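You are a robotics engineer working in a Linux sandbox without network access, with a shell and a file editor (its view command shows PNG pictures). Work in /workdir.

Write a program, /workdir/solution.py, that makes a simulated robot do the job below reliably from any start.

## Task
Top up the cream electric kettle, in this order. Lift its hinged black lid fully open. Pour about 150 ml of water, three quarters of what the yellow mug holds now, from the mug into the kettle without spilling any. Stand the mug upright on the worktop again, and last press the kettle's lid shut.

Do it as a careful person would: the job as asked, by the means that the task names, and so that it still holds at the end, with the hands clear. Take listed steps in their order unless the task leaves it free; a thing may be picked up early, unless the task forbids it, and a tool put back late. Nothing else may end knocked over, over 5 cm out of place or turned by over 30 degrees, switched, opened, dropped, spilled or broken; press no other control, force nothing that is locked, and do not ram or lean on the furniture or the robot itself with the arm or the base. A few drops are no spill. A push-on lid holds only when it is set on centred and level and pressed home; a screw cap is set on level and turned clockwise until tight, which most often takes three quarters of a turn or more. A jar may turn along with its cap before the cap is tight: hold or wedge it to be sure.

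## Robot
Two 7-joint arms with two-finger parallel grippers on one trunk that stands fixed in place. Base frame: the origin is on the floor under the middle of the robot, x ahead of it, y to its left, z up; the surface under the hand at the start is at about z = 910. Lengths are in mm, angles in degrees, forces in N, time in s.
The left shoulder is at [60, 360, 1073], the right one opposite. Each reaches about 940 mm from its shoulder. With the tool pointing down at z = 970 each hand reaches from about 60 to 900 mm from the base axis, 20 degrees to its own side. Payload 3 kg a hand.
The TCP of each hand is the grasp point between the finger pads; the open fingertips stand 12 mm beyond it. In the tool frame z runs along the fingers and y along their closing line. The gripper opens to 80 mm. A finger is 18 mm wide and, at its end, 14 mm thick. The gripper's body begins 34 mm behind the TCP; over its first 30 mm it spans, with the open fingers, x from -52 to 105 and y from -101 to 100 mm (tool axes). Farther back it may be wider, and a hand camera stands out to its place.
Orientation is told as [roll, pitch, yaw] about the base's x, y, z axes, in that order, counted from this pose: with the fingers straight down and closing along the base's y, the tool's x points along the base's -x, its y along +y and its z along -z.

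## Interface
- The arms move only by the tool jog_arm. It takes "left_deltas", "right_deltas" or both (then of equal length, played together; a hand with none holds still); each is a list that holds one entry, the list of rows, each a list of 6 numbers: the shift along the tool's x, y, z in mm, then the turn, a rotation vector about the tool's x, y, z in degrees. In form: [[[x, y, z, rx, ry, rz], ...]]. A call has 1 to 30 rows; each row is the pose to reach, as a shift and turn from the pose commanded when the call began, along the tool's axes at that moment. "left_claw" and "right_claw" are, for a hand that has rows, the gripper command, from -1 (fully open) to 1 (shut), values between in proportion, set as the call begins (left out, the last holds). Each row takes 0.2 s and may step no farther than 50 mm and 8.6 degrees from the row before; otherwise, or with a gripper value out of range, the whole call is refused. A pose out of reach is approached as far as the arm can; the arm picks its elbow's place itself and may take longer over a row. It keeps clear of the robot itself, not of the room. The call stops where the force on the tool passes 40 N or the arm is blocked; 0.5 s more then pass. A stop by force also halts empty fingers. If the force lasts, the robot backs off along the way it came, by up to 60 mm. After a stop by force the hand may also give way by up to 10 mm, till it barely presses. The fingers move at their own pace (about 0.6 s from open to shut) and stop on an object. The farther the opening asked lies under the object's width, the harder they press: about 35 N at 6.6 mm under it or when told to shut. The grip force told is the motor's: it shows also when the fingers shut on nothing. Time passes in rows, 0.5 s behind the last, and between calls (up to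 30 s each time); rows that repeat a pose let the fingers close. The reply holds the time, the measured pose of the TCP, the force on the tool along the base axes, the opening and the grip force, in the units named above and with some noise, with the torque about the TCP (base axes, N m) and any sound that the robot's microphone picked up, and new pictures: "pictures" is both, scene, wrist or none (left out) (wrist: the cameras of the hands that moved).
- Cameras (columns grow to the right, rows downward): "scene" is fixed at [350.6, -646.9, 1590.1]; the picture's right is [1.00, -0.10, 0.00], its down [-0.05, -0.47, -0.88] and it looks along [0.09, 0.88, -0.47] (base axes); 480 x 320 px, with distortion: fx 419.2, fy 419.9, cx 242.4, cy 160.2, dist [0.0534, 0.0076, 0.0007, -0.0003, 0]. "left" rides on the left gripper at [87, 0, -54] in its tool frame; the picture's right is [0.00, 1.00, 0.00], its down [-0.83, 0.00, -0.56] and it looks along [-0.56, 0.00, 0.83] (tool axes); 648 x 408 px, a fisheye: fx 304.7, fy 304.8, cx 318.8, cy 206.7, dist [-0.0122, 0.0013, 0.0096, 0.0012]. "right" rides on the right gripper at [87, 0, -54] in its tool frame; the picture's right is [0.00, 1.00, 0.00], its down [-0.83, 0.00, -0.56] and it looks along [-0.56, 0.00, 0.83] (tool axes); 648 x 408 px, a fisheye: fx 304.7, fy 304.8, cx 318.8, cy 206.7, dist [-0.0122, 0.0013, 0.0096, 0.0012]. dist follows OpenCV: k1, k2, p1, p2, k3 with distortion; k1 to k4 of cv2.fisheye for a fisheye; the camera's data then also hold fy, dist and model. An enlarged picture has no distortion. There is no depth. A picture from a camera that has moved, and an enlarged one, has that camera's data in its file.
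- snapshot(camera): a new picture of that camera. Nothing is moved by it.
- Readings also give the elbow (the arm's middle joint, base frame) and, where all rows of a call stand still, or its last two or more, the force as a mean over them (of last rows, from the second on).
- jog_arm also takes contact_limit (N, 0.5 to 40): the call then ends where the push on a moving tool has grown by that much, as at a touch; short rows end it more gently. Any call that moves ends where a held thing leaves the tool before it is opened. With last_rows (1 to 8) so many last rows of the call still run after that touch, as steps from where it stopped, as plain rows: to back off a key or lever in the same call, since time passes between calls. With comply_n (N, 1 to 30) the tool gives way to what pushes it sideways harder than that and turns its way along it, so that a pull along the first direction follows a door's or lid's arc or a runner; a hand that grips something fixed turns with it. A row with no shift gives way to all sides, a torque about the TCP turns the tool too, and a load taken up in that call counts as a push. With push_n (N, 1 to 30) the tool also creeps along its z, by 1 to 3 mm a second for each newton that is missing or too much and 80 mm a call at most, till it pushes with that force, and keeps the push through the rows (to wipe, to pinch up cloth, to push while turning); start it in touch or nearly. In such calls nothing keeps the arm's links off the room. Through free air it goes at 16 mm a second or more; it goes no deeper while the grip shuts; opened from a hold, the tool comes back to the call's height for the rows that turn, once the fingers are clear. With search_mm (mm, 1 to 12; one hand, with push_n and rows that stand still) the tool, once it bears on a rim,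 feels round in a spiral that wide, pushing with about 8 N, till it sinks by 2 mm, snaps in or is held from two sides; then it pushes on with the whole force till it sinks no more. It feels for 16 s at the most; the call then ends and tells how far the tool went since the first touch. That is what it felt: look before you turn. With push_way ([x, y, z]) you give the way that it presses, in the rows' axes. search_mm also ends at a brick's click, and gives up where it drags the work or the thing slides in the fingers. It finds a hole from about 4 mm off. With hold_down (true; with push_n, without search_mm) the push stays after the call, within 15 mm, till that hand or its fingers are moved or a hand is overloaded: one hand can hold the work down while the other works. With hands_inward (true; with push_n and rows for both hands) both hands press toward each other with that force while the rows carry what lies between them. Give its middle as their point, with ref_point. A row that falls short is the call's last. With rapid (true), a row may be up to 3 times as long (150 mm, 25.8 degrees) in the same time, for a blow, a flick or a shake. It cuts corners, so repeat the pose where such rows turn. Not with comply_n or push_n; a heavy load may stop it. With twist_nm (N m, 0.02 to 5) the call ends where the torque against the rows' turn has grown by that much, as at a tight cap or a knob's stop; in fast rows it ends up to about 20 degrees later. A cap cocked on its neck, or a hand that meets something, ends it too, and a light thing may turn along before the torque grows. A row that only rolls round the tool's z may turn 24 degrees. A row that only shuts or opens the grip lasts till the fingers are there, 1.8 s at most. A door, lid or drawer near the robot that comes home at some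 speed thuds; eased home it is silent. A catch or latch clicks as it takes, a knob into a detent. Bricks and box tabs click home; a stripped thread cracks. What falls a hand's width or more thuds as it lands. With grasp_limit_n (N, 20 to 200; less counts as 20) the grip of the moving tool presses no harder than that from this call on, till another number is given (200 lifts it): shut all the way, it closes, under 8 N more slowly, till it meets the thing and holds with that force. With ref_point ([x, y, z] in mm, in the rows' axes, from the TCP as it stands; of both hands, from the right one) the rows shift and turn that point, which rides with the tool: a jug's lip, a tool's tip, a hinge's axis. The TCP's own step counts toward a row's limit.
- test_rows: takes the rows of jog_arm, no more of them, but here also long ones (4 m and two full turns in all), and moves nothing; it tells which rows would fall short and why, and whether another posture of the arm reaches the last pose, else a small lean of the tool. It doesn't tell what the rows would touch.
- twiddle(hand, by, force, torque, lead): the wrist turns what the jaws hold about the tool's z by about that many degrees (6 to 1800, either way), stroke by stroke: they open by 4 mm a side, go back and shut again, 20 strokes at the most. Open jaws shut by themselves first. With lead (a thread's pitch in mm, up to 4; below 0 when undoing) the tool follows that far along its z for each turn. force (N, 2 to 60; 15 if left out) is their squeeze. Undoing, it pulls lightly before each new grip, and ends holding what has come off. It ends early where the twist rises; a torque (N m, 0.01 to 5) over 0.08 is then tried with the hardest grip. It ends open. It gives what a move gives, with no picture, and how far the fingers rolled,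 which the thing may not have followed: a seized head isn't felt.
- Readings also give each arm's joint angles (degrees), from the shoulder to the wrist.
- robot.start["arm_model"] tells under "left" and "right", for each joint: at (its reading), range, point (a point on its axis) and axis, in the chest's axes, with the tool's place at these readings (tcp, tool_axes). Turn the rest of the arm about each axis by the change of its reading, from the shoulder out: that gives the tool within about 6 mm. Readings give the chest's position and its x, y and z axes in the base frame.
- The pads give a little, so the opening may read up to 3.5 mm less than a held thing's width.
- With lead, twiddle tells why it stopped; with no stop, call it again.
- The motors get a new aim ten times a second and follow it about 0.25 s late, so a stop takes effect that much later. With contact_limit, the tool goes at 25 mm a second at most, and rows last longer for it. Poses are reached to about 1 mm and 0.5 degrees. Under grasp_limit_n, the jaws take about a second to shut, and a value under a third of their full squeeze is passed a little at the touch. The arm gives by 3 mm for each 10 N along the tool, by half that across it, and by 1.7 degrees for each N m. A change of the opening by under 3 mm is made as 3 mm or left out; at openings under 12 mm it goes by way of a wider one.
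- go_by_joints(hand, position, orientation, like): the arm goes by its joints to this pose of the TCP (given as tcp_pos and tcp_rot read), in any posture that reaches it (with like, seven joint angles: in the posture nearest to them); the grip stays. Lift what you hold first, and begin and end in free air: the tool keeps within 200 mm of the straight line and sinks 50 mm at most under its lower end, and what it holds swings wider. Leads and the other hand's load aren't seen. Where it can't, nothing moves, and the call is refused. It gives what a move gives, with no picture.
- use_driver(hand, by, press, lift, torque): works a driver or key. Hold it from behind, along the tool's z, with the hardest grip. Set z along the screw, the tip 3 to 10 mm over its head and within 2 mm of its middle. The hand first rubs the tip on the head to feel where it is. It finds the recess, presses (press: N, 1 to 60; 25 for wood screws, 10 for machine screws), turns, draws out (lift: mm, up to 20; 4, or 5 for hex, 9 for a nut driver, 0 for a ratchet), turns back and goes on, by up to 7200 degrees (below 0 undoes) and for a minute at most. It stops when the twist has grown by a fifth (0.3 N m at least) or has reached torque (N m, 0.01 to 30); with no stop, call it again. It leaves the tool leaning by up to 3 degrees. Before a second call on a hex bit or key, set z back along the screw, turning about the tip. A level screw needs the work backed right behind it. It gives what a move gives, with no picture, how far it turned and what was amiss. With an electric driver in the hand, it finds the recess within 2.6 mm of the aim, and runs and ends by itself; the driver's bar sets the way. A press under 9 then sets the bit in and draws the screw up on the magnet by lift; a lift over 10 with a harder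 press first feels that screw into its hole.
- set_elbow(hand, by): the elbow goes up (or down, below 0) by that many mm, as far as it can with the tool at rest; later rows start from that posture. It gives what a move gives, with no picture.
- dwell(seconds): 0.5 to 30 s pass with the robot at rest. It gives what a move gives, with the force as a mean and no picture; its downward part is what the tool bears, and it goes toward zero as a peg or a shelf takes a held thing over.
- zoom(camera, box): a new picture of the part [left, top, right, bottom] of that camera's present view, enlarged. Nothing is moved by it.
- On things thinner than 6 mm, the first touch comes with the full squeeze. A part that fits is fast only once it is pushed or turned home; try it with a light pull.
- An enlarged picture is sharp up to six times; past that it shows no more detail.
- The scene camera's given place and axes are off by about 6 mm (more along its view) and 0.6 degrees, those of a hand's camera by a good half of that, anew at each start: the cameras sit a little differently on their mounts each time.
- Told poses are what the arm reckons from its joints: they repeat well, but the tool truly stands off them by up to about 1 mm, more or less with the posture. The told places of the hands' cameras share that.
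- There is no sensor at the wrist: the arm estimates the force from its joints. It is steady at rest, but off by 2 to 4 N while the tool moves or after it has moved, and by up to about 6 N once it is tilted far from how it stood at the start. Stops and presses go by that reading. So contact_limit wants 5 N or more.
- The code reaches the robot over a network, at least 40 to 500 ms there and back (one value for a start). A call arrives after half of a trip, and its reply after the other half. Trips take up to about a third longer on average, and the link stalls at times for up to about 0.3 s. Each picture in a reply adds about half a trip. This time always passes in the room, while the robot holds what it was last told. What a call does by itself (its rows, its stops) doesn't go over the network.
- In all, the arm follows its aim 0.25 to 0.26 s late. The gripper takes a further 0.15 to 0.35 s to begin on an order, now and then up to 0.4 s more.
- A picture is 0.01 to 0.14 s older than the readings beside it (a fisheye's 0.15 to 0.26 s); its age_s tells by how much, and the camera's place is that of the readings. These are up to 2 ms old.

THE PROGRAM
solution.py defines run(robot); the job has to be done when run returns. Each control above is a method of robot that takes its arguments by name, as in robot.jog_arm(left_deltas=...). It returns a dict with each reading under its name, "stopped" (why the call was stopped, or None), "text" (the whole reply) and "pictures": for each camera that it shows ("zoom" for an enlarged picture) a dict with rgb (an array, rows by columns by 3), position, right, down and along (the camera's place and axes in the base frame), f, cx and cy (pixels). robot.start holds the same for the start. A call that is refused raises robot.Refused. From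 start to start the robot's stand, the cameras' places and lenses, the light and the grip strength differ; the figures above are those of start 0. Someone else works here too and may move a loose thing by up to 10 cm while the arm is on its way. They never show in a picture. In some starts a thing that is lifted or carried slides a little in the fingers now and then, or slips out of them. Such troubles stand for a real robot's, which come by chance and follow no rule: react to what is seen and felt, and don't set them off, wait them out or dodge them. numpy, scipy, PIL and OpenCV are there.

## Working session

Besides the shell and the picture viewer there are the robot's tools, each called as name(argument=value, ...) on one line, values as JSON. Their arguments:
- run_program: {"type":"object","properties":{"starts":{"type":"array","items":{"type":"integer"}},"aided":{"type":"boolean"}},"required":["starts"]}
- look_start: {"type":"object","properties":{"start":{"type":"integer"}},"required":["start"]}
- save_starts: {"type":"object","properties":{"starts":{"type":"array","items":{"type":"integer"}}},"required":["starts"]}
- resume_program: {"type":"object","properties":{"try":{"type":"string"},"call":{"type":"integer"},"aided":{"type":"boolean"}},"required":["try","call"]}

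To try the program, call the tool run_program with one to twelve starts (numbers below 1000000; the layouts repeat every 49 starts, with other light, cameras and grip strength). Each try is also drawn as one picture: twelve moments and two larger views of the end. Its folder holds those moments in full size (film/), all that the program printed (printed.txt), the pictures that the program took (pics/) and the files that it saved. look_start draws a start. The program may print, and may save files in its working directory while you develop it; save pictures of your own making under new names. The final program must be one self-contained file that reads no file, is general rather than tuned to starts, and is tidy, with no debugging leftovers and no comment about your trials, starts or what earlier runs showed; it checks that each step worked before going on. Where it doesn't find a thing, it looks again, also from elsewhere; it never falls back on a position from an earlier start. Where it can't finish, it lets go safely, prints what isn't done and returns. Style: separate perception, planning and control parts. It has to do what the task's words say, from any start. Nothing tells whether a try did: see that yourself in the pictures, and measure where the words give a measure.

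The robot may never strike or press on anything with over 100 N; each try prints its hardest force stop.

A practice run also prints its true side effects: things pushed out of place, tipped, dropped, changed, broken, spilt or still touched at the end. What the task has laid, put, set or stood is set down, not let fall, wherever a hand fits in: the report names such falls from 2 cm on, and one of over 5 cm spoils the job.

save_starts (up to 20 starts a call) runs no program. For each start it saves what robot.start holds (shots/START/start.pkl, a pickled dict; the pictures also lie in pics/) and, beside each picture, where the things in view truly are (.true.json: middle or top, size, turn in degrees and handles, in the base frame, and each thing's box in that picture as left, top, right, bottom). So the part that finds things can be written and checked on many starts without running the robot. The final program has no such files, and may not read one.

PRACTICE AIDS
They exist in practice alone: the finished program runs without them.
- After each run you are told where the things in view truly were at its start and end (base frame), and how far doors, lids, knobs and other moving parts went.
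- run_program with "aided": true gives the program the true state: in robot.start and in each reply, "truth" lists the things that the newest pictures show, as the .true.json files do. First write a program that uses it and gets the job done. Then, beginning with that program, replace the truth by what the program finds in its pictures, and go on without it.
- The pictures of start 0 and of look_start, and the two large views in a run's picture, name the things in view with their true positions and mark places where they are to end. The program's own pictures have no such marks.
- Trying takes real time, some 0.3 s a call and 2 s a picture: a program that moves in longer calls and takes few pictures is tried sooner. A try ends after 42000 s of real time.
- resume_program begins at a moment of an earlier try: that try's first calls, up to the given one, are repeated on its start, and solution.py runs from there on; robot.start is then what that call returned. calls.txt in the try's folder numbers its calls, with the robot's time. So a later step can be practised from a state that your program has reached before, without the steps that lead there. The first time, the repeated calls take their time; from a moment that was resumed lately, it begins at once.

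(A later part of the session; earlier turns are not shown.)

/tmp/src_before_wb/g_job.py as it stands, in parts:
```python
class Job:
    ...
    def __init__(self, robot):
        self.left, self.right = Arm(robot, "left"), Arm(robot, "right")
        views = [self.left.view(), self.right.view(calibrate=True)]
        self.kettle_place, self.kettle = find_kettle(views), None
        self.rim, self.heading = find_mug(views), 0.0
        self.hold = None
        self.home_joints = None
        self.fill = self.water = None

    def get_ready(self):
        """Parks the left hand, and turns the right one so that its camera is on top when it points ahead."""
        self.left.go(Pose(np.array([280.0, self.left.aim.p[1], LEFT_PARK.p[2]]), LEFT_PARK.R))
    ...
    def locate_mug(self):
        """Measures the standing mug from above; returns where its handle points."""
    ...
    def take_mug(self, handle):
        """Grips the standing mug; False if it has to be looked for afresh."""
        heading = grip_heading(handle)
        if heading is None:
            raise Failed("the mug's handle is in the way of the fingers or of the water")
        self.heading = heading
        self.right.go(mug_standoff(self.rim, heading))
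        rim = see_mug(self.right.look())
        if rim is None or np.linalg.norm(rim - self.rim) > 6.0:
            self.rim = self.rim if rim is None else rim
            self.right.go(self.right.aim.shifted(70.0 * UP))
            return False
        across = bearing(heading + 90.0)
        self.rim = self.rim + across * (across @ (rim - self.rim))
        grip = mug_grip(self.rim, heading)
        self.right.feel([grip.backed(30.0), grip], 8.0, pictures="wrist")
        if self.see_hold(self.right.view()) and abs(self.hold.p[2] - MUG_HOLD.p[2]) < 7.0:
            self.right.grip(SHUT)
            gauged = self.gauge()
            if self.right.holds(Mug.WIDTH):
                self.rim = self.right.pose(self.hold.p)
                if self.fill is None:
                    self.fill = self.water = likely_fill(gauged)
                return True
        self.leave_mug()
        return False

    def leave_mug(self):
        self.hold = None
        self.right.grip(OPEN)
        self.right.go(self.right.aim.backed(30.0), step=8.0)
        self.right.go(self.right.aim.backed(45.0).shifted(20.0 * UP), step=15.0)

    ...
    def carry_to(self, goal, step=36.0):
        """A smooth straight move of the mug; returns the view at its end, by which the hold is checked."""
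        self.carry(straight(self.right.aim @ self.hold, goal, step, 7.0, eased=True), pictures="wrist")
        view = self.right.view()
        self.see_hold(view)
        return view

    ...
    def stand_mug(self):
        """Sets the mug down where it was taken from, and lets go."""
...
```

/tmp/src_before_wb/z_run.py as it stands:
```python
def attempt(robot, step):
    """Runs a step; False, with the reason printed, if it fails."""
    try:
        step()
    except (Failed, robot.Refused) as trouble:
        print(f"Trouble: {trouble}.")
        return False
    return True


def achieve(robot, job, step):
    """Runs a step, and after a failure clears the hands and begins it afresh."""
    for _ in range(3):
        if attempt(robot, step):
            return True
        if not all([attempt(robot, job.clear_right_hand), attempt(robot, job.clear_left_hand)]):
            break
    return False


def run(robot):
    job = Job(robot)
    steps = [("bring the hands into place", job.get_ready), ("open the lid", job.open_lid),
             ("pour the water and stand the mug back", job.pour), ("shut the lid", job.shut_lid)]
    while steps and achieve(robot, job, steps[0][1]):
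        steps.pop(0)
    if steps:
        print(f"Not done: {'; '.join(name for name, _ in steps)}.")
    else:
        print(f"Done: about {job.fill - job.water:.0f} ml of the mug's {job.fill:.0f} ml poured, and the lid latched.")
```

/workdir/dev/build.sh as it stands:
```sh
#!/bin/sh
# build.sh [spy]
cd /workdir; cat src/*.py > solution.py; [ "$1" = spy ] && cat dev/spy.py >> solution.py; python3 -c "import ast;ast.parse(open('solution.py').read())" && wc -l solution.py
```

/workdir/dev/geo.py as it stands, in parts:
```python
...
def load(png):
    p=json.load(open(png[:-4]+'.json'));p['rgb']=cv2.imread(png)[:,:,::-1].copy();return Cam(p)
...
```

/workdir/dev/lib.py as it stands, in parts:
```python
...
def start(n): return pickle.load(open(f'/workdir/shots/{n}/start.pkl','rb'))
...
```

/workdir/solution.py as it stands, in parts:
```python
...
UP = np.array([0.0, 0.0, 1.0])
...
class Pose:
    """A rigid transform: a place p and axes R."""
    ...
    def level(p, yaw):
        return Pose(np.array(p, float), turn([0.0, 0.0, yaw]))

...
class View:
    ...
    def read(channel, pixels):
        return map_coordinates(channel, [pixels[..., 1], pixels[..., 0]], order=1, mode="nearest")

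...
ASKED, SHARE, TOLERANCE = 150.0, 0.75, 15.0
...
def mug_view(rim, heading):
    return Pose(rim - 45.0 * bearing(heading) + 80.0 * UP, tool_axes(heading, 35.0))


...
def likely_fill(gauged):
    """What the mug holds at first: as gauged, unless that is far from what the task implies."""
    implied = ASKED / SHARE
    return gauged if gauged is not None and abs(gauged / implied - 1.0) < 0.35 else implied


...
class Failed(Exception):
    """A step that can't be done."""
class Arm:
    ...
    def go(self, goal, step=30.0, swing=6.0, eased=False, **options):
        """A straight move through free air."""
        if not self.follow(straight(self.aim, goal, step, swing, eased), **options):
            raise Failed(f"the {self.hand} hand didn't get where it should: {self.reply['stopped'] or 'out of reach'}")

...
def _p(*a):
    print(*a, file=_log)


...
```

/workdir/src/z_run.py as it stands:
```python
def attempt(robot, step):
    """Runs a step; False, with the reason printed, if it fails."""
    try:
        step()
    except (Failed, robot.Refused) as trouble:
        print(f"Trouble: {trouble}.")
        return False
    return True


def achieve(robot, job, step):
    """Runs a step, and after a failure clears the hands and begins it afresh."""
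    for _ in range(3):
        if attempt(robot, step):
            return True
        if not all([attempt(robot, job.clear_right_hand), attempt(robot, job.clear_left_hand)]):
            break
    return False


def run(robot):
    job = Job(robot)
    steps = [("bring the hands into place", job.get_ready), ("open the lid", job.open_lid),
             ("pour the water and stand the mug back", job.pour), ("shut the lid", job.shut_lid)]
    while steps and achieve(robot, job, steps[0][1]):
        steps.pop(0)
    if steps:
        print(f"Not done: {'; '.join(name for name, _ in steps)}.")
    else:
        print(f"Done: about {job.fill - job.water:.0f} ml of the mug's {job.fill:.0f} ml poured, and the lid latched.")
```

```bash
cd /workdir; python3 - <<'EOF'
p='src/g_job.py'; s=open(p).read()
s=s.replace('''        self.fill = self.water = None

''','''        self.fill = self.water = None
        self.spilt = 0.0

''',1)
s=s.replace('''                if self.fill is None:
                    self.fill = self.water = likely_fill(gauged)
                return True
''','''                self.note_fill(gauged)
                return True
''')
s=s.replace('''    def leave_mug(self):
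''','''    def note_fill(self, gauged):
        """Notes what the mug holds at first, or what it has lost since it was last in hand."""
        if self.fill is None:
            self.fill = self.water = likely_fill(gauged)
        elif gauged is not None and gauged < self.water - TOLERANCE:
            lost = self.water - gauged
            self.fill, self.water, self.spilt = self.fill - lost, gauged, self.spilt + lost

    def leave_mug(self):
''')
open(p,'w').write(s)
p='src/z_run.py'; s=open(p).read()
a=s.index('    if steps:\n')
s=s[:a]+'''    undone = [name for name, _ in steps]
    if job.spilt:
        undone.append(f"spill nothing (about {job.spilt:.0f} ml were lost)")
    if undone:
        print(f"Not done: {'; '.join(undone)}.")
    else:
        print(f"Done: about {job.fill - job.water:.0f} ml of the mug's {job.fill:.0f} ml poured, and the lid latched.")
'''
open(p,'w').write(s)
EOF
python3 - <<'EOF' > /tmp/keys.txt
import pickle
print({tuple(round(x) for x in pickle.load(open(f'/workdir/shots/{n}/start.pkl','rb'))['right_tcp_pos']):n for n in range(20)})
EOF
cat > dev/stress.py <<EOF


# ---------------- fault injection ----------------
_KEYS = $(cat /tmp/keys.txt)
_plain_run = _real_run


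def _once(owner, name, replacement, nth=1):
    get = (lambda: globals()[name]) if owner is None else (lambda: getattr(owner, name))
    f = get(); n = [0]
    def g(*a, **k):
        n[0] += 1
        if n[0] == nth:
            _p('      INJECT', name); return replacement(f, *a, **k)
        return f(*a, **k)
    if owner is None: globals()[name] = g
    else: setattr(owner, name, g)


def _fail_after(f, *a, **k):
    f(*a, **k); raise Failed('injected')


def _fail_before(f, *a, **k):
    raise Failed('injected')


def _displace(dx, dy):
    def move(f, job):
        old = job.rim.copy()
        job.carry_to(Pose.level(old + 25 * UP, job.heading), step=8.0)
        job.rim = old + [dx, dy, 0.0]
        job.carry_to(Pose.level(job.rim + 25 * UP, job.heading), step=8.0)
        job.stand_mug()
        job.right.go(mug_view(job.rim, job.heading))
        job.rim = old
        handle = job.locate_mug()
        while not job.take_mug(handle): handle = job.locate_mug()
        return f(job)
    _once(Job, 'pour_from_hand', move)


def _real_run(robot):
    here = np.array(robot.start['right_tcp_pos'])
    n = min(_KEYS.items(), key=lambda kv: np.linalg.norm(np.array(kv[0]) - here))[1]
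    print('scenario', n)
    if n == 0: _displace(95, -30)
    if n == 1: _displace(0, -100)
    if n == 2: _displace(-10, 100)
    if n == 3: _displace(70, 70)
    if n == 4:
        _once(None, 'find_kettle', lambda f, *a: None); _once(None, 'find_mug', lambda f, *a: None)
        _once(None, 'kettle_in_place', lambda f, *a: False)
    if n == 5:
        _once(Job, 'take_knob', _fail_after); _once(Job, 'swing_elbow', _fail_after)
    if n == 6:
        _once(Job, 'swing_lid', lambda f, job, angles: _fail_after(f, job, angles[:8]), nth=2); _once(None, 'lid_in_place', _fail_before)
    if n == 7:
        _once(None, 'lid_in_place', lambda f, *a: False); _once(Job, 'swing_lid', lambda f, job, angles: _fail_after(f, job, angles[:10]), nth=3)
    if n == 8:
        _once(None, 'hold_is_sound', lambda f, *a: False, nth=3); _once(None, 'tilt_leaving', lambda f, v: f(v) - 14.0)
    _plain_run(robot)
EOF
dev/build.sh spy; cat dev/stress.py >> solution.py; python3 -c "import ast;ast.parse(open('/workdir/solution.py').read())"; cat /tmp/keys.txt | cut -c1-300
```

```text
1092 solution.py
{(448, -188, 1360): 0, (439, -276, 1383): 1, (369, -182, 1437): 2, (402, -270, 1406): 3, (537, -313, 1357): 4, (438, -208, 1416): 5, (538, -228, 1352): 6, (414, -253, 1375): 7, (394, -283, 1371): 8, (494, -238, 1394): 9, (426, -232, 1382): 10, (409, -261, 1427): 11, (417, -247, 1378): 12, (449, -298
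```

run_program(starts=[0,1,2,3,4,5,6,7,8], aided=true)

```text
start 0: the program ran to its end; ended at 177 s after 83 calls; force stops 0; side effects: none; picture: runs/018_start0/film.png
truly, at the start (base frame, mm): kettle lid middle [619.0, -35.0, 1125.0], turned to -0.0 degrees (shut 0.0, open 82.0); mug middle [399.0, 114.0, 956.0], turned -60.0 degrees; kettle middle [620.0, -7.0, 1024.0], turned 90.0 degrees; cooker side unit worktop top [588.0, -1150.0, 910.0], turned -90.0 degrees; toaster lever middle [601.0, -400.0, 1036.0], slid to -0.0 (shut 0.0, open 76.0)
truly, at the end (base frame, mm): kettle lid middle [622.0, -36.0, 1125.0], turned to -0.0 degrees (shut 0.0, open 82.0); mug middle [498.0, 85.0, 956.0], turned -57.0 degrees; kettle middle [622.0, -8.0, 1024.0], turned 91.0 degrees; kettle base middle [620.0, -38.0, 921.0], turned 90.0 degrees; teaspoon middle [370.0, -60.0, 917.0], turned 80.0 degrees; kettle switch middle [718.0, 18.0, 948.0], turned to 0.0 degrees (shut 0.0, open 14.0); kettle base socket switch middle [891.0, 80.0, 1163.0], turned to 10.0 degrees (shut -10.0, open 10.0); kettle base plug middle [894.0, 80.0, 1100.0], turned -90.0 degrees; toaster lever middle [601.0, -400.0, 1036.0], slid to -0.0 (shut 0.0, open 76.0); frying pan middle [502.0, 331.0, 963.0], turned -60.0 degrees
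truly, parts that move: kettle lid turns from 0 (shut) to 82 (open) degrees: -0 at the start, -0 to 82 on the way, -0 at the end; toaster lever slides from 0 (shut) to 76 (open) mm: -0 at the start, -0 to -0 on the way, -0 at the end; toaster browning dial turns from 0 (shut) to 250 (open) degrees: 100 at the start, 100 to 100 on the way, 100 at the end; kettle switch turns from 0 (shut) to 14 (open) degrees: 0 at the start, 0 to 0 on the way, 0 at the end; kettle base socket switch turns from -10 (shut) to 10 (open) degrees: 10 at the start, 10 to 10 on the way, 10 at the end; toaster socket switch turns from -10 (shut) to 10 (open) degrees: 10 at the start, 10 to 10 on the way, 10 at the end; cooker oven dial turns from 0 (shut) to 260 (open) degrees: 0 at the start, 0 to 0 on the way, 0 at the end; cooker front right knob turns from 180 (shut) to 0 (open) degrees: 180 at the start, 180 to 180 on the way, 180 at the end
scenario 0
Done: about 150 ml of the mug's 200 ml poured, and the lid latched.
WALL 695

start 1: the program ran to its end; ended at 935 s after 443 calls; force stops 0; side effects: teaspoon was pushed out of place; picture: runs/018_start1/film.png
truly, at the start (base frame, mm): kettle lid middle [719.0, -85.0, 1125.0], turned to -0.0 degrees (shut 0.0, open 82.0); mug middle [499.0, 64.0, 956.0], turned -60.0 degrees; kettle middle [720.0, -57.0, 1024.0], turned 90.0 degrees; cooker side unit worktop top [688.0, -1200.0, 910.0], turned -90.0 degrees
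truly, at the end (base frame, mm): kettle lid middle [719.0, -35.0, 1182.0], turned to 81.7 degrees (shut 0.0, open 82.0); mug middle [556.0, -34.0, 956.0], turned -59.0 degrees; kettle middle [719.0, -57.0, 1024.0], turned 90.0 degrees; teaspoon middle [497.0, -117.0, 917.0], turned 134.0 degrees; kettle base middle [720.0, -88.0, 921.0], turned 90.0 degrees; kettle switch middle [816.0, -32.0, 948.0], turned to 0.0 degrees (shut 0.0, open 14.0); kettle base socket switch middle [991.0, 30.0, 1163.0], turned to 10.0 degrees (shut -10.0, open 10.0); kettle base plug middle [994.0, 30.0, 1100.0], turned -90.0 degrees
truly, parts that move: kettle lid turns from 0 (shut) to 82 (open) degrees: -0 at the start, -0 to 81.7 on the way, 81.7 at the end; kettle switch turns from 0 (shut) to 14 (open) degrees: 0 at the start, 0 to 0 on the way, 0 at the end; kettle base socket switch turns from -10 (shut) to 10 (open) degrees: 10 at the start, 10 to 10 on the way, 10 at the end; toaster lever slides from 0 (shut) to 76 (open) mm: -0 at the start, -0 to -0 on the way, -0 at the end; toaster socket switch turns from -10 (shut) to 10 (open) degrees: 10 at the start, 10 to 10 on the way, 10 at the end; toaster cancel button slides from 0 (shut) to 2 (open) mm: -0 at the start, -0 to -0 on the way, -0 at the end; cooker oven dial turns from 0 (shut) to 260 (open) degrees: 0 at the start, 0 to 0 on the way, 0 at the end; cooker front right knob turns from 180 (shut) to 0 (open) degrees: 180 at the start, 180 to 180 on the way, 180 at the end
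scenario 1
Trouble: the mug couldn't be held well enough to pour.
Trouble: the mug couldn't be held well enough to pour.
Trouble: the mug couldn't be held well enough to pour.
Not done: pour the water and stand the mug back; shut the lid.
WALL 2501

start 2: the program ran to its end; ended at 97 s after 42 calls; force stops 1, the hardest at 40 N; side effects: none; picture: runs/018_start2/film.png
truly, at the start (base frame, mm): kettle lid middle [619.0, -85.0, 1125.0], turned to -0.0 degrees (shut 0.0, open 82.0); mug middle [399.0, 64.0, 956.0], turned -60.0 degrees; kettle middle [620.0, -57.0, 1024.0], turned 90.0 degrees
truly, at the end (base frame, mm): kettle lid middle [620.0, -35.0, 1182.0], turned to 82.0 degrees (shut 0.0, open 82.0); mug middle [391.0, 164.0, 956.0], turned -61.0 degrees; kettle middle [620.0, -57.0, 1024.0], turned 90.0 degrees; cooker oven dial middle [290.0, 295.0, 857.0], turned to 0.0 degrees (shut 0.0, open 260.0); frying pan middle [502.0, 281.0, 963.0], turned -61.0 degrees; cooker front right knob middle [290.0, 399.0, 857.0], turned to 180.0 degrees (shut 180.0, open 0.0); teaspoon middle [370.0, -110.0, 917.0], turned 80.0 degrees; cooker back right knob middle [290.0, 503.0, 857.0], turned to 180.0 degrees (shut 180.0, open 0.0); kettle base middle [620.0, -88.0, 921.0], turned 90.0 degrees; saucepan lid middle [458.0, 633.0, 1035.0], turned -60.0 degrees; cooker back left knob middle [290.0, 606.0, 857.0], turned to 180.0 degrees (shut 180.0, open 0.0)
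truly, parts that move: kettle lid turns from 0 (shut) to 82 (open) degrees: -0 at the start, -0 to 82 on the way, 82 at the end; toaster lever slides from 0 (shut) to 76 (open) mm: -0 at the start, -0 to -0 on the way, -0 at the end; kettle switch turns from 0 (shut) to 14 (open) degrees: 0 at the start, 0 to 0 on the way, 0 at the end; kettle base socket switch turns from -10 (shut) to 10 (open) degrees: 10 at the start, 10 to 10 on the way, 10 at the end; toaster socket switch turns from -10 (shut) to 10 (open) degrees: 10 at the start, 10 to 10 on the way, 10 at the end; cooker oven dial turns from 0 (shut) to 260 (open) degrees: 0 at the start, 0 to 0 on the way, 0 at the end; cooker front right knob turns from 180 (shut) to 0 (open) degrees: 180 at the start, 180 to 180 on the way, 180 at the end; cooker back right knob turns from 180 (shut) to 0 (open) degrees: 180 at the start, 180 to 180 on the way, 180 at the end
scenario 2
Trouble: the right hand didn't get where it should: out of reach.
Trouble: the right hand didn't get where it should: out of reach.
Not done: pour the water and stand the mug back; shut the lid.
WALL 248

start 3: the program ran to its end; ended at 201 s after 82 calls; force stops 0; side effects: none; picture: runs/018_start3/film.png
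truly, at the start (base frame, mm): kettle lid middle [669.0, -135.0, 1125.0], turned to -0.0 degrees (shut 0.0, open 82.0); mug middle [449.0, 14.0, 956.0], turned -60.0 degrees; kettle middle [670.0, -107.0, 1024.0], turned 90.0 degrees; cooker side unit worktop top [638.0, -1250.0, 910.0], turned -90.0 degrees
truly, at the end (base frame, mm): kettle lid middle [670.0, -133.0, 1125.0], turned to -0.0 degrees (shut 0.0, open 82.0); mug middle [525.0, 88.0, 956.0], turned -48.0 degrees; kettle middle [670.0, -105.0, 1024.0], turned 91.0 degrees; kettle base middle [670.0, -138.0, 921.0], turned 90.0 degrees; teaspoon middle [420.0, -160.0, 917.0], turned 80.0 degrees; kettle switch middle [766.0, -79.0, 948.0], turned to 0.0 degrees (shut 0.0, open 14.0); kettle base socket switch middle [941.0, -20.0, 1163.0], turned to 10.0 degrees (shut -10.0, open 10.0); kettle base plug middle [944.0, -20.0, 1100.0], turned -90.0 degrees; toaster lever middle [651.0, -500.0, 1036.0], slid to -0.0 (shut 0.0, open 76.0); saucepan lid middle [508.0, 583.0, 1035.0], turned -60.0 degrees
truly, parts that move: kettle lid turns from 0 (shut) to 82 (open) degrees: -0 at the start, -0 to 81.9 on the way, -0 at the end; kettle switch turns from 0 (shut) to 14 (open) degrees: 0 at the start, 0 to 0 on the way, 0 at the end; kettle base socket switch turns from -10 (shut) to 10 (open) degrees: 10 at the start, 10 to 10 on the way, 10 at the end; toaster lever slides from 0 (shut) to 76 (open) mm: -0 at the start, -0 to -0 on the way, -0 at the end; toaster socket switch turns from -10 (shut) to 10 (open) degrees: 10 at the start, 10 to 10 on the way, 10 at the end; toaster cancel button slides from 0 (shut) to 2 (open) mm: -0 at the start, -0 to -0 on the way, -0 at the end; cooker oven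 dial turns from 0 (shut) to 260 (open) degrees: 0 at the start, 0 to 0 on the way, 0 at the end; cooker front right knob turns from 180 (shut) to 0 (open) degrees: 180 at the start, 180 to 180 on the way, 180 at the end
scenario 3
Done: about 151 ml of the mug's 201 ml poured, and the lid latched.
WALL 872

start 4: the program ran to its end; ended at 196 s after 89 calls; force stops 0; side effects: none; picture: runs/018_start4/film.png
truly, at the start (base frame, mm): kettle lid middle [669.0, -85.0, 1125.0], turned to -0.0 degrees (shut 0.0, open 82.0); mug middle [449.0, 64.0, 956.0], turned -60.0 degrees; kettle middle [670.0, -57.0, 1024.0], turned 90.0 degrees; toaster lever middle [651.0, -450.0, 1036.0], slid to -0.0 (shut 0.0, open 76.0); toaster middle [682.0, -450.0, 1005.0], turned -90.0 degrees; toaster browning dial middle [542.0, -480.0, 948.0], turned to 100.0 degrees (shut 0.0, open 250.0); toaster socket switch middle [941.0, -350.0, 1163.0], turned to 10.0 degrees (shut -10.0, open 10.0)
truly, at the end (base frame, mm): kettle lid middle [671.0, -84.0, 1125.0], turned to -0.0 degrees (shut 0.0, open 82.0); mug middle [454.0, 65.0, 956.0], turned -57.0 degrees; kettle middle [671.0, -56.0, 1024.0], turned 91.0 degrees; kettle base middle [670.0, -88.0, 921.0], turned 90.0 degrees; teaspoon middle [420.0, -110.0, 917.0], turned 80.0 degrees; kettle switch middle [767.0, -30.0, 948.0], turned to 0.0 degrees (shut 0.0, open 14.0); kettle base socket switch middle [941.0, 30.0, 1163.0], turned to 10.0 degrees (shut -10.0, open 10.0); kettle base plug middle [944.0, 30.0, 1100.0], turned -90.0 degrees; toaster lever middle [651.0, -450.0, 1036.0], slid to -0.0 (shut 0.0, open 76.0)
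truly, parts that move: kettle lid turns from 0 (shut) to 82 (open) degrees: -0 at the start, -0 to 81.8 on the way, -0 at the end; toaster lever slides from 0 (shut) to 76 (open) mm: -0 at the start, -0 to -0 on the way, -0 at the end; toaster browning dial turns from 0 (shut) to 250 (open) degrees: 100 at the start, 100 to 100 on the way, 100 at the end; toaster socket switch turns from -10 (shut) to 10 (open) degrees: 10 at the start, 10 to 10 on the way, 10 at the end; kettle switch turns from 0 (shut) to 14 (open) degrees: 0 at the start, 0 to 0 on the way, 0 at the end; kettle base socket switch turns from -10 (shut) to 10 (open) degrees: 10 at the start, 10 to 10 on the way, 10 at the end; toaster cancel button slides from 0 (shut) to 2 (open) mm: -0 at the start, -0 to -0 on the way, -0 at the end; cooker oven dial turns from 0 (shut) to 260 (open) degrees: 0 at the start, 0 to 0 on the way, 0 at the end
scenario 4
Done: about 149 ml of the mug's 200 ml poured, and the lid latched.
WALL 834

start 5: the program ran to its end; ended at 116 s after 52 calls; force stops 0; side effects: none; picture: runs/018_start5/film.png
truly, at the start (base frame, mm): kettle lid middle [619.0, -35.0, 1125.0], turned to -0.0 degrees (shut 0.0, open 82.0); mug middle [399.0, 114.0, 956.0], turned -60.0 degrees; kettle middle [620.0, -7.0, 1024.0], turned 90.0 degrees
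truly, at the end (base frame, mm): kettle lid middle [620.0, 15.0, 1182.0], turned to 82.0 degrees (shut 0.0, open 82.0); mug middle [399.0, 114.0, 956.0], turned -60.0 degrees; kettle middle [620.0, -6.0, 1024.0], turned 90.0 degrees; teaspoon middle [370.0, -60.0, 917.0], turned 80.0 degrees; kettle base middle [620.0, -38.0, 921.0], turned 90.0 degrees; kettle switch middle [717.0, 18.0, 948.0], turned to 0.0 degrees (shut 0.0, open 14.0); kettle base socket switch middle [891.0, 80.0, 1163.0], turned to 10.0 degrees (shut -10.0, open 10.0); kettle base plug middle [894.0, 80.0, 1100.0], turned -90.0 degrees; frying pan middle [502.0, 331.0, 963.0], turned -60.0 degrees; tea bag middle [743.0, 175.0, 918.0], turned -88.0 degrees
truly, parts that move: kettle lid turns from 0 (shut) to 82 (open) degrees: -0 at the start, -0 to 82 on the way, 82 at the end; toaster lever slides from 0 (shut) to 76 (open) mm: -0 at the start, -0 to -0 on the way, -0 at the end; toaster browning dial turns from 0 (shut) to 250 (open) degrees: 100 at the start, 100 to 100 on the way, 100 at the end; kettle switch turns from 0 (shut) to 14 (open) degrees: 0 at the start, 0 to 0 on the way, 0 at the end; kettle base socket switch turns from -10 (shut) to 10 (open) degrees: 10 at the start, 10 to 10 on the way, 10 at the end; toaster socket switch turns from -10 (shut) to 10 (open) degrees: 10 at the start, 10 to 10 on the way, 10 at the end; toaster cancel button slides from 0 (shut) to 2 (open) mm: -0 at the start, -0 to -0 on the way, -0 at the end; cooker oven dial turns from 0 (shut) to 260 (open) degrees: 0 at the start, 0 to 0 on the way, 0 at the end
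scenario 5
Trouble: injected.
Trouble: the right hand didn't get where it should: out of reach.
Trouble: the right hand didn't get where it should: out of reach.
Trouble: the right hand didn't get where it should: stopped in row 8 (left hand): the arm was blocked (arm near the other arm); the commanded pose is now the measured one.
Not done: pour the water and stand the mug back; shut the lid.
WALL 295

start 6: the program ran to its end; ended at 278 s after 107 calls; force stops 0; side effects: none; picture: runs/018_start6/film.png
truly, at the start (base frame, mm): kettle lid middle [719.0, -85.0, 1125.0], turned to -0.0 degrees (shut 0.0, open 82.0); mug middle [499.0, 64.0, 956.0], turned -60.0 degrees; kettle middle [720.0, -57.0, 1024.0], turned 90.0 degrees; cooker side unit worktop top [688.0, -1200.0, 910.0], turned -90.0 degrees; toaster lever middle [701.0, -450.0, 1036.0], slid to -0.0 (shut 0.0, open 76.0)
truly, at the end (base frame, mm): kettle lid middle [720.0, -85.0, 1125.0], turned to -0.0 degrees (shut 0.0, open 82.0); mug middle [506.0, 61.0, 956.0], turned -55.0 degrees; kettle middle [721.0, -57.0, 1024.0], turned 90.0 degrees; kettle base middle [720.0, -88.0, 921.0], turned 90.0 degrees; teaspoon middle [470.0, -110.0, 917.0], turned 80.0 degrees; kettle switch middle [817.0, -32.0, 948.0], turned to 0.0 degrees (shut 0.0, open 14.0); kettle base socket switch middle [991.0, 30.0, 1163.0], turned to 10.0 degrees (shut -10.0, open 10.0); toaster lever middle [701.0, -450.0, 1036.0], slid to -0.0 (shut 0.0, open 76.0); kettle base plug middle [994.0, 30.0, 1100.0], turned -90.0 degrees
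truly, parts that move: kettle lid turns from 0 (shut) to 82 (open) degrees: -0 at the start, -0 to 82 on the way, -0 at the end; toaster lever slides from 0 (shut) to 76 (open) mm: -0 at the start, -0 to -0 on the way, -0 at the end; kettle switch turns from 0 (shut) to 14 (open) degrees: 0 at the start, 0 to 0 on the way, 0 at the end; kettle base socket switch turns from -10 (shut) to 10 (open) degrees: 10 at the start, 10 to 10 on the way, 10 at the end; toaster socket switch turns from -10 (shut) to 10 (open) degrees: 10 at the start, 10 to 10 on the way, 10 at the end; toaster cancel button slides from 0 (shut) to 2 (open) mm: -0 at the start, -0 to -0 on the way, -0 at the end; cooker oven dial turns from 0 (shut) to 260 (open) degrees: 0 at the start, 0 to 0 on the way, 0 at the end; cooker front right knob turns from 180 (shut) to 0 (open) degrees: 180 at the start, 180 to 180 on the way, 180 at the end
scenario 6
Trouble: injected.
Trouble: injected.
Done: about 144 ml of the mug's 200 ml poured, and the lid latched.
WALL 1003

start 7: the program ran to its end; ended at 245 s after 104 calls; force stops 0; side effects: none; picture: runs/018_start7/film.png
truly, at the start (base frame, mm): kettle lid middle [619.0, -85.0, 1125.0], turned to -0.0 degrees (shut 0.0, open 82.0); mug middle [399.0, 64.0, 956.0], turned -60.0 degrees; kettle middle [620.0, -57.0, 1024.0], turned 90.0 degrees; cooker side unit worktop top [588.0, -1200.0, 910.0], turned -90.0 degrees; toaster lever middle [601.0, -450.0, 1036.0], slid to -0.0 (shut 0.0, open 76.0)
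truly, at the end (base frame, mm): kettle lid middle [620.0, -87.0, 1125.0], turned to -0.0 degrees (shut 0.0, open 82.0); mug middle [406.0, 65.0, 956.0], turned -51.0 degrees; kettle middle [620.0, -59.0, 1024.0], turned 90.0 degrees; cooker side unit worktop top [588.0, -1200.0, 910.0], turned -90.0 degrees; kettle base middle [620.0, -88.0, 921.0], turned 90.0 degrees; teaspoon middle [370.0, -110.0, 917.0], turned 80.0 degrees; kettle switch middle [717.0, -34.0, 948.0], turned to 0.0 degrees (shut 0.0, open 14.0); kettle base socket switch middle [891.0, 30.0, 1163.0], turned to 10.0 degrees (shut -10.0, open 10.0); toaster lever middle [601.0, -450.0, 1036.0], slid to -0.0 (shut 0.0, open 76.0); kettle base plug middle [894.0, 30.0, 1100.0], turned -90.0 degrees; saucepan lid middle [458.0, 633.0, 1035.0], turned -60.0 degrees
truly, parts that move: kettle lid turns from 0 (shut) to 82 (open) degrees: -0 at the start, -0 to 81.8 on the way, -0 at the end; toaster lever slides from 0 (shut) to 76 (open) mm: -0 at the start, -0 to -0 on the way, -0 at the end; kettle switch turns from 0 (shut) to 14 (open) degrees: 0 at the start, 0 to 0 on the way, 0 at the end; kettle base socket switch turns from -10 (shut) to 10 (open) degrees: 10 at the start, 10 to 10 on the way, 10 at the end; toaster socket switch turns from -10 (shut) to 10 (open) degrees: 10 at the start, 10 to 10 on the way, 10 at the end; cooker oven dial turns from 0 (shut) to 260 (open) degrees: 0 at the start, 0 to 0 on the way, 0 at the end; cooker front right knob turns from 180 (shut) to 0 (open) degrees: 180 at the start, 180 to 180 on the way, 180 at the end; cooker back right knob turns from 180 (shut) to 0 (open) degrees: 180 at the start, 180 to 180 on the way, 180 at the end
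scenario 7
Trouble: injected.
Done: about 152 ml of the mug's 200 ml poured, and the lid latched.
WALL 1038

start 8: the program ran to its end; ended at 216 s after 93 calls; force stops 0; side effects: none; picture: runs/018_start8/film.png
truly, at the start (base frame, mm): kettle lid middle [669.0, -135.0, 1125.0], turned to -0.0 degrees (shut 0.0, open 82.0); mug middle [449.0, 14.0, 956.0], turned -60.0 degrees; kettle middle [670.0, -107.0, 1024.0], turned 90.0 degrees; cooker side unit worktop top [638.0, -1250.0, 910.0], turned -90.0 degrees
truly, at the end (base frame, mm): kettle lid middle [669.0, -134.0, 1125.0], turned to -0.0 degrees (shut 0.0, open 82.0); mug middle [453.0, 15.0, 956.0], turned -60.0 degrees; kettle middle [669.0, -106.0, 1024.0], turned 91.0 degrees; cooker side unit worktop top [638.0, -1250.0, 910.0], turned -90.0 degrees; kettle base middle [670.0, -138.0, 921.0], turned 90.0 degrees; teaspoon middle [420.0, -160.0, 917.0], turned 80.0 degrees; kettle switch middle [766.0, -81.0, 948.0], turned to 0.0 degrees (shut 0.0, open 14.0); kettle base socket switch middle [941.0, -20.0, 1163.0], turned to 10.0 degrees (shut -10.0, open 10.0); kettle base plug middle [944.0, -20.0, 1100.0], turned -90.0 degrees; toaster lever middle [651.0, -500.0, 1036.0], slid to -0.0 (shut 0.0, open 76.0); saucepan lid middle [508.0, 583.0, 1035.0], turned -60.0 degrees
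truly, parts that move: kettle lid turns from 0 (shut) to 82 (open) degrees: -0 at the start, -0 to 82 on the way, -0 at the end; kettle switch turns from 0 (shut) to 14 (open) degrees: 0 at the start, 0 to 0 on the way, 0 at the end; kettle base socket switch turns from -10 (shut) to 10 (open) degrees: 10 at the start, 10 to 10 on the way, 10 at the end; toaster lever slides from 0 (shut) to 76 (open) mm: -0 at the start, -0 to -0 on the way, -0 at the end; toaster socket switch turns from -10 (shut) to 10 (open) degrees: 10 at the start, 10 to 10 on the way, 10 at the end; toaster cancel button slides from 0 (shut) to 2 (open) mm: -0 at the start, -0 to -0 on the way, -0 at the end; cooker oven dial turns from 0 (shut) to 260 (open) degrees: 0 at the start, 0 to 0 on the way, 0 at the end; cooker front right knob turns from 180 (shut) to 0 (open) degrees: 180 at the start, 180 to 180 on the way, 180 at the end
scenario 8
Done: about 152 ml of the mug's 200 ml poured, and the lid latched.
WALL 965
```

```bash
cd /workdir; echo == 1; sed -n '/INJECT/,$p' runs/018_start1/log.txt | grep -v "^       \[" | cut -c1-215 | head -75
```

```text
== 1
      INJECT pour_from_hand
#32 t=75.1 [5] right p=[486.3, 80.4, 992.1] r=[-76.4, 90.0, 99.5] F=[-0.9, 2.6, -4.0] w=77.7 g=23.1 q=[65, 20, -3, 127, -110, 76, -31] {'pictures': 'wrist'} 
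      TRUE mug {'centre': [501.0, 64.0, 981.0], 'yaw': -60.0, 'tilt': 0}
      > measure_held_mug  Pose([ 490.8   80.  1028.1], [ 0.   0.2 -4. ]) 0.07s
#33 t=79.8 [20] right p=[487.5, -20.1, 992.3] r=[159.8, 89.4, -24.1] F=[-1.0, 2.5, -4.4] w=77.7 g=22.8 q=[62, 9, -6, 143, -117, 76, -24] {'pictures': 'wrist'} 
      TRUE mug {'centre': [502.0, -37.0, 982.0], 'yaw': -60.0, 'tilt': 1}
      > measure_held_mug  Pose([ 491.9  -20.4 1028.5], [-0.2 -0.3 -3.9]) 0.07s
#34 t=81.0 [2] right p=[486.4, -19.8, 986.9] r=[161.2, 89.4, -22.7] F=[-0.9, 1.8, -4.5] w=77.7 g=23.1 q=[62, 10, -6, 142, -117, 76, -24] {'pictures': 'wrist'} 
      TRUE mug {'centre': [501.0, -36.0, 976.0], 'yaw': -60.0, 'tilt': 1}
      > measure_held_mug  Pose([ 490.8  -20.1 1023.1], [-0.2 -0.3 -3.9]) 0.07s
#35 t=82.8 [5] right p=[486.9, -19.6, 974.9] r=[161.0, 89.6, -23.0] F=[-0.1, 1.0, -1.5] w=77.7 g=22.4 q=[62, 12, -6, 142, -117, 77, -22] {'contact_limit': 7.0} STOP stopped in row 5 (right hand): the force on the to
      TRUE mug {'centre': [501.0, -36.0, 964.0], 'yaw': -60.0, 'tilt': 1}
#36 t=84.4 [5] right p=[486.9, -19.7, 974.9] r=[161.8, 89.6, -22.2] F=[-0.7, 0.1, 1.1] w=79.9 g=0.0 q=[62, 12, -6, 142, -117, 77, -22] {'right_claw': -1.0} 
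      TRUE mug {'centre': [504.0, -34.0, 956.0], 'yaw': -47.0, 'tilt': 0}
#37 t=85.8 [4] right p=[457.4, -17.4, 975.0] r=[160.3, 89.6, -23.7] F=[-0.9, 1.5, 0.8] w=79.9 g=0.1 q=[63, 10, -4, 145, -114, 79, -22]  
#38 t=87.2 [4] right p=[411.5, -14.9, 994.6] r=[159.4, 89.6, -24.5] F=[-0.2, 2.8, 0.2] w=79.9 g=0.0 q=[66, 5, 0, 149, -108, 82, -25]  
#39 t=89.1 [6] right p=[446.1, -18.1, 1082.8] r=[-0.1, 55.1, 175.9] F=[-0.3, 1.3, -0.2] w=79.9 g=0.1 q=[60, -14, -9, 142, -79, 45, -69]  
#40 t=90.5 [4] right p=[446.0, 82.2, 1082.6] r=[0.1, 55.0, 176.0] F=[-2.0, 1.1, 0.8] w=79.9 g=0.0 q=[63, -1, -4, 127, -72, 50, -69] {'right_claw': -1.0} 
#41 t=91.3 [1] right p=[446.3, 81.8, 1082.6] r=[-0.1, 55.0, 175.9] F=[-1.8, 1.1, 0.2] w=79.9 g=0.1 q=[63, -1, -4, 127, -72, 50, -69] {'pictures': 'wrist'} 
      > camera_mount  [ 85.6  -2.1 -56.2  -0.1] 0.12s
      > find_mug  [ 492.   -20.  1002.5] 0.16s
      > measure_mug  [ 492.4  -21.8 1002.5] 0.02s
      > handle_azimuth  -46.0 0.00s
#42 t=93.0 [4] right p=[446.8, -18.0, 1083.2] r=[-0.1, 55.1, 176.0] F=[-0.9, 1.8, 0.9] w=79.9 g=0.1 q=[62, -15, -11, 142, -79, 45, -69] {'right_claw': -1.0} 
#43 t=93.9 [1] right p=[446.9, -17.9, 1083.1] r=[-0.1, 55.0, 175.9] F=[-1.3, 1.9, 1.0] w=79.9 g=0.1 q=[62, -14, -11, 142, -79, 45, -69] {'pictures': 'wrist'} 
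      > camera_mount  [ 85.6  -2.2 -56.2  -0.1] 0.13s
      > find_mug  [ 492.   -20.  1002.5] 0.18s
      > measure_mug  [ 492.7  -20.5 1002.5] 0.02s
      > handle_azimuth  -49.0 0.00s
#44 t=96.3 [7] right p=[415.0, -33.5, 986.6] r=[-153.3, 90.0, 36.1] F=[-1.4, 2.7, 1.1] w=79.9 g=0.1 q=[62, 0, -2, 157, -127, 76, -18]  
#45 t=97.1 [1] right p=[415.3, -33.6, 986.7] r=[-90.5, 90.0, 98.3] F=[-1.4, 2.9, 1.0] w=79.9 g=0.0 q=[62, -1, -2, 157, -127, 75, -18] {'pictures': 'wrist'} 
      > find_mug  [ 492.   -20.  1002.5] 0.16s
      > measure_mug  [ 492.5  -20.2 1002.5] 0.02s
#46 t=101.2 [16] right p=[487.9, -20.5, 966.9] r=[-33.1, 90.0, 156.1] F=[-2.2, 2.2, 0.3] w=79.9 g=0.1 q=[57, 10, -6, 147, -135, 72, -16] {'contact_limit': 8.0, 'pictures': 'wrist'} 
      TRUE mug {'centre': [506.0, -34.0, 956.0], 'yaw': -48.0, 'tilt': 0}
      > measure_held_mug  Pose([ 492.5  -20.2 1002.7], [0.1 0.2 9. ]) 0.07s
#47 t=103.3 [5] right p=[488.2, -20.7, 966.9] r=[-111.4, 90.0, 77.8] F=[-1.4, 2.9, 0.2] w=77.8 g=22.6 q=[57, 10, -6, 147, -135, 72, -15] {'right_claw': 1.0} 
#48 t=104.1 [1] right p=[488.2, -20.7, 966.9] r=[-111.5, 90.0, 77.8] F=[-1.5, 2.9, 0.3] w=77.8 g=23.3 q=[57, 10, -6, 147, -135, 72, -15] {'pictures': 'wrist'} 
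      > measure_held_mug  Pose([ 492.9  -19.5 1002.8], [-0.   0.2  9. ]) 0.07s
      > water_volume  200.5 0.01s
#49 t=110.7 [29] right p=[488.8, -20.8, 1086.4] r=[-85.8, 89.9, 103.5] F=[-1.7, 0.6, -3.6] w=77.8 g=23.0 q=[55, -8, -6, 147, -133, 60, -30] {'pictures': 'wrist'} 
      TRUE mug {'centre': [506.0, -34.0, 1076.0], 'yaw': -48.0, 'tilt': 0}
      > measure_held_mug  Pose([ 493.5  -20.  1122.2], [0.2 0.2 9.3]) 0.07s
      > kettle_in_place  False 0.00s
#50 t=112.5 [5] right p=[488.9, -19.9, 987.2] r=[96.8, 90.0, -74.0] F=[-0.7, 2.7, -5.0] w=77.8 g=23.0 q=[55, 6, -4, 147, -135, 70, -18] {'pictures': 'wrist'} 
      TRUE mug {'centre': [506.0, -33.0, 976.0], 'yaw': -48.0, 'tilt': 0}
      > measure_held_mug  Pose([ 493.3  -18.8 1022.9], [-0.3  0.2  9. ]) 0.08s
#51 t=114.8 [5] right p=[489.6, -20.4, 967.0] r=[-172.2, 89.6, 17.0] F=[-2.8, 1.8, -4.0] w=77.8 g=23.0 q=[55, 10, -4, 147, -136, 73, -16] {'contact_limit': 7.0} STOP stopped in row 5 (right hand): the force on the t
      TRUE mug {'centre': [507.0, -33.0, 956.0], 'yaw': -48.0, 'tilt': 0}
#52 t=116.4 [5] right p=[488.5, -20.8, 966.9] r=[-175.3, 89.6, 13.9] F=[-3.0, 1.5, -0.2] w=79.9 g=0.1 q=[55, 10, -4, 147, -136, 73, -16] {'right_claw': -1.0} 
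#53 t=117.8 [4] right p=[459.0, -25.5, 966.8] r=[-173.8, 89.7, 15.4] F=[-0.5, 1.8, 0.3] w=79.9 g=0.1 q=[56, 7, -2, 151, -133, 75, -16]  
#54 t=119.2 [4] right p=[414.6, -32.2, 986.0] r=[-176.7, 89.6, 12.5] F=[-1.5, 1.8, 0.8] w=79.9 g=0.1 q=[59, 0, 1, 157, -127, 76, -18]  
#55 t=121.0 [6] right p=[448.1, -26.2, 1082.4] r=[-0.1, 54.9, -171.3] F=[-1.5, 0.6, -0.5] w=79.9 g=0.0 q=[52, -17, -8, 146, -88, 30, -72]  
#56 t=123.2 [8] right p=[594.3, -87.6, 1256.8] r=[0.2, 47.8, -179.9] F=[-2.3, 1.5, 0.2] w=79.9 g=0.0 q=[55, -14, -22, 120, -48, 39, -120] {'right_claw': -1.0} 
#57 t=124.0 [1] right p=[594.2, -87.7, 1256.7] r=[0.2, 48.0, -179.9] F=[-2.1, 1.6, 0.2] w=79.9 g=0.0 q=[55, -14, -22, 120, -48, 38, -120] {'pictures': 'wrist'} 
      > camera_mount  [ 85.5  -2.  -56.2  -0.2] 0.15s
      > measure_kettle  Pose([ 720.2  -87.9 1122. ], [0. 0. 1.]) 0.39s
      > lid_angle  79.0 0.01s
#58 t=126.8 [8] right p=[448.9, -25.9, 1083.4] r=[-0.3, 55.1, -171.2] F=[-1.5, 1.4, -0.1] w=79.9 g=0.1 q=[52, -17, -9, 146, -89, 29, -72] {'right_claw': -1.0} 
#59 t=127.7 [1] right p=[448.8, -26.0, 1083.4] r=[-0.2, 54.9, -171.2] F=[-1.6, 1.0, -0.2] w=79.9 g=0.0 q=[52, -17, -10, 146, -89, 29, -72] {'pictures': 'wrist'} 
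      > camera_mount  [ 85.5  -2.  -56.2  -0.1] 0.15s
      > find_mug  [ 496.   -20.  1002.5] 0.20s
      > measure_mug  [ 494.9  -19.4 1002.5] 0.03s
      > handle_azimuth  -50.0 0.00s
#60 t=130.0 [6] right p=[416.8, -30.1, 986.8] r=[147.1, 90.0, -24.7] F=[-0.4, 1.5, 0.4] w=79.9 g=0.1 q=[57, 0, 4, 156, -126, 76, -19]  
#61 t=130.8 [1] right p=[416.9, -30.9, 986.6] r=[49.3, 90.0, -122.7] F=[-0.2, 1.5, 0.6] w=79.9 g=0.0 q=[57, 0, 4, 156, -126, 76, -19] {'pictures': 'wrist'} 
      > find_mug  [ 496.   -20.  1002.5] 0.19s
      > measure_mug  [ 494.2  -19.8 1002.5] 0.03s
#62 t=134.9 [16] right p=[490.6, -20.4, 967.3] r=[55.4, 90.0, -116.6] F=[-3.2, 2.9, 0.9] w=79.9 g=0.0 q=[52, 10, 0, 146, -134, 73, -17] {'contact_limit': 8.0, 'pictures': 'wrist'} 
      TRUE mug {'centre': [508.0, -33.0, 956.0], 'yaw': -48.0, 'tilt': 0}
      > measure_held_mug  Pose([ 495.2  -20.2 1002.5], [0.1 0.2 8. ]) 0.08s
#63 t=137.1 [5] right p=[490.6, -20.4, 967.4] r=[67.8, 90.0, -104.2] F=[-2.0, 2.9, 0.5] w=77.7 g=23.1 q=[52, 10, 0, 146, -134, 73, -17] {'right_claw': 1.0} 
#64 t=137.9 [1] right p=[490.6, -20.4, 967.4] r=[67.8, 90.0, -104.3] F=[-1.8, 2.8, 0.6] w=77.7 g=22.7 q=[52, 10, 0, 146, -134, 73, -17] {'pictures': 'wrist'} 
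      > measure_held_mug  Pose([ 495.2  -20.1 1002.6], [0.1 0.2 8. ]) 0.08s
      > water_volume  200.5 0.02s
```

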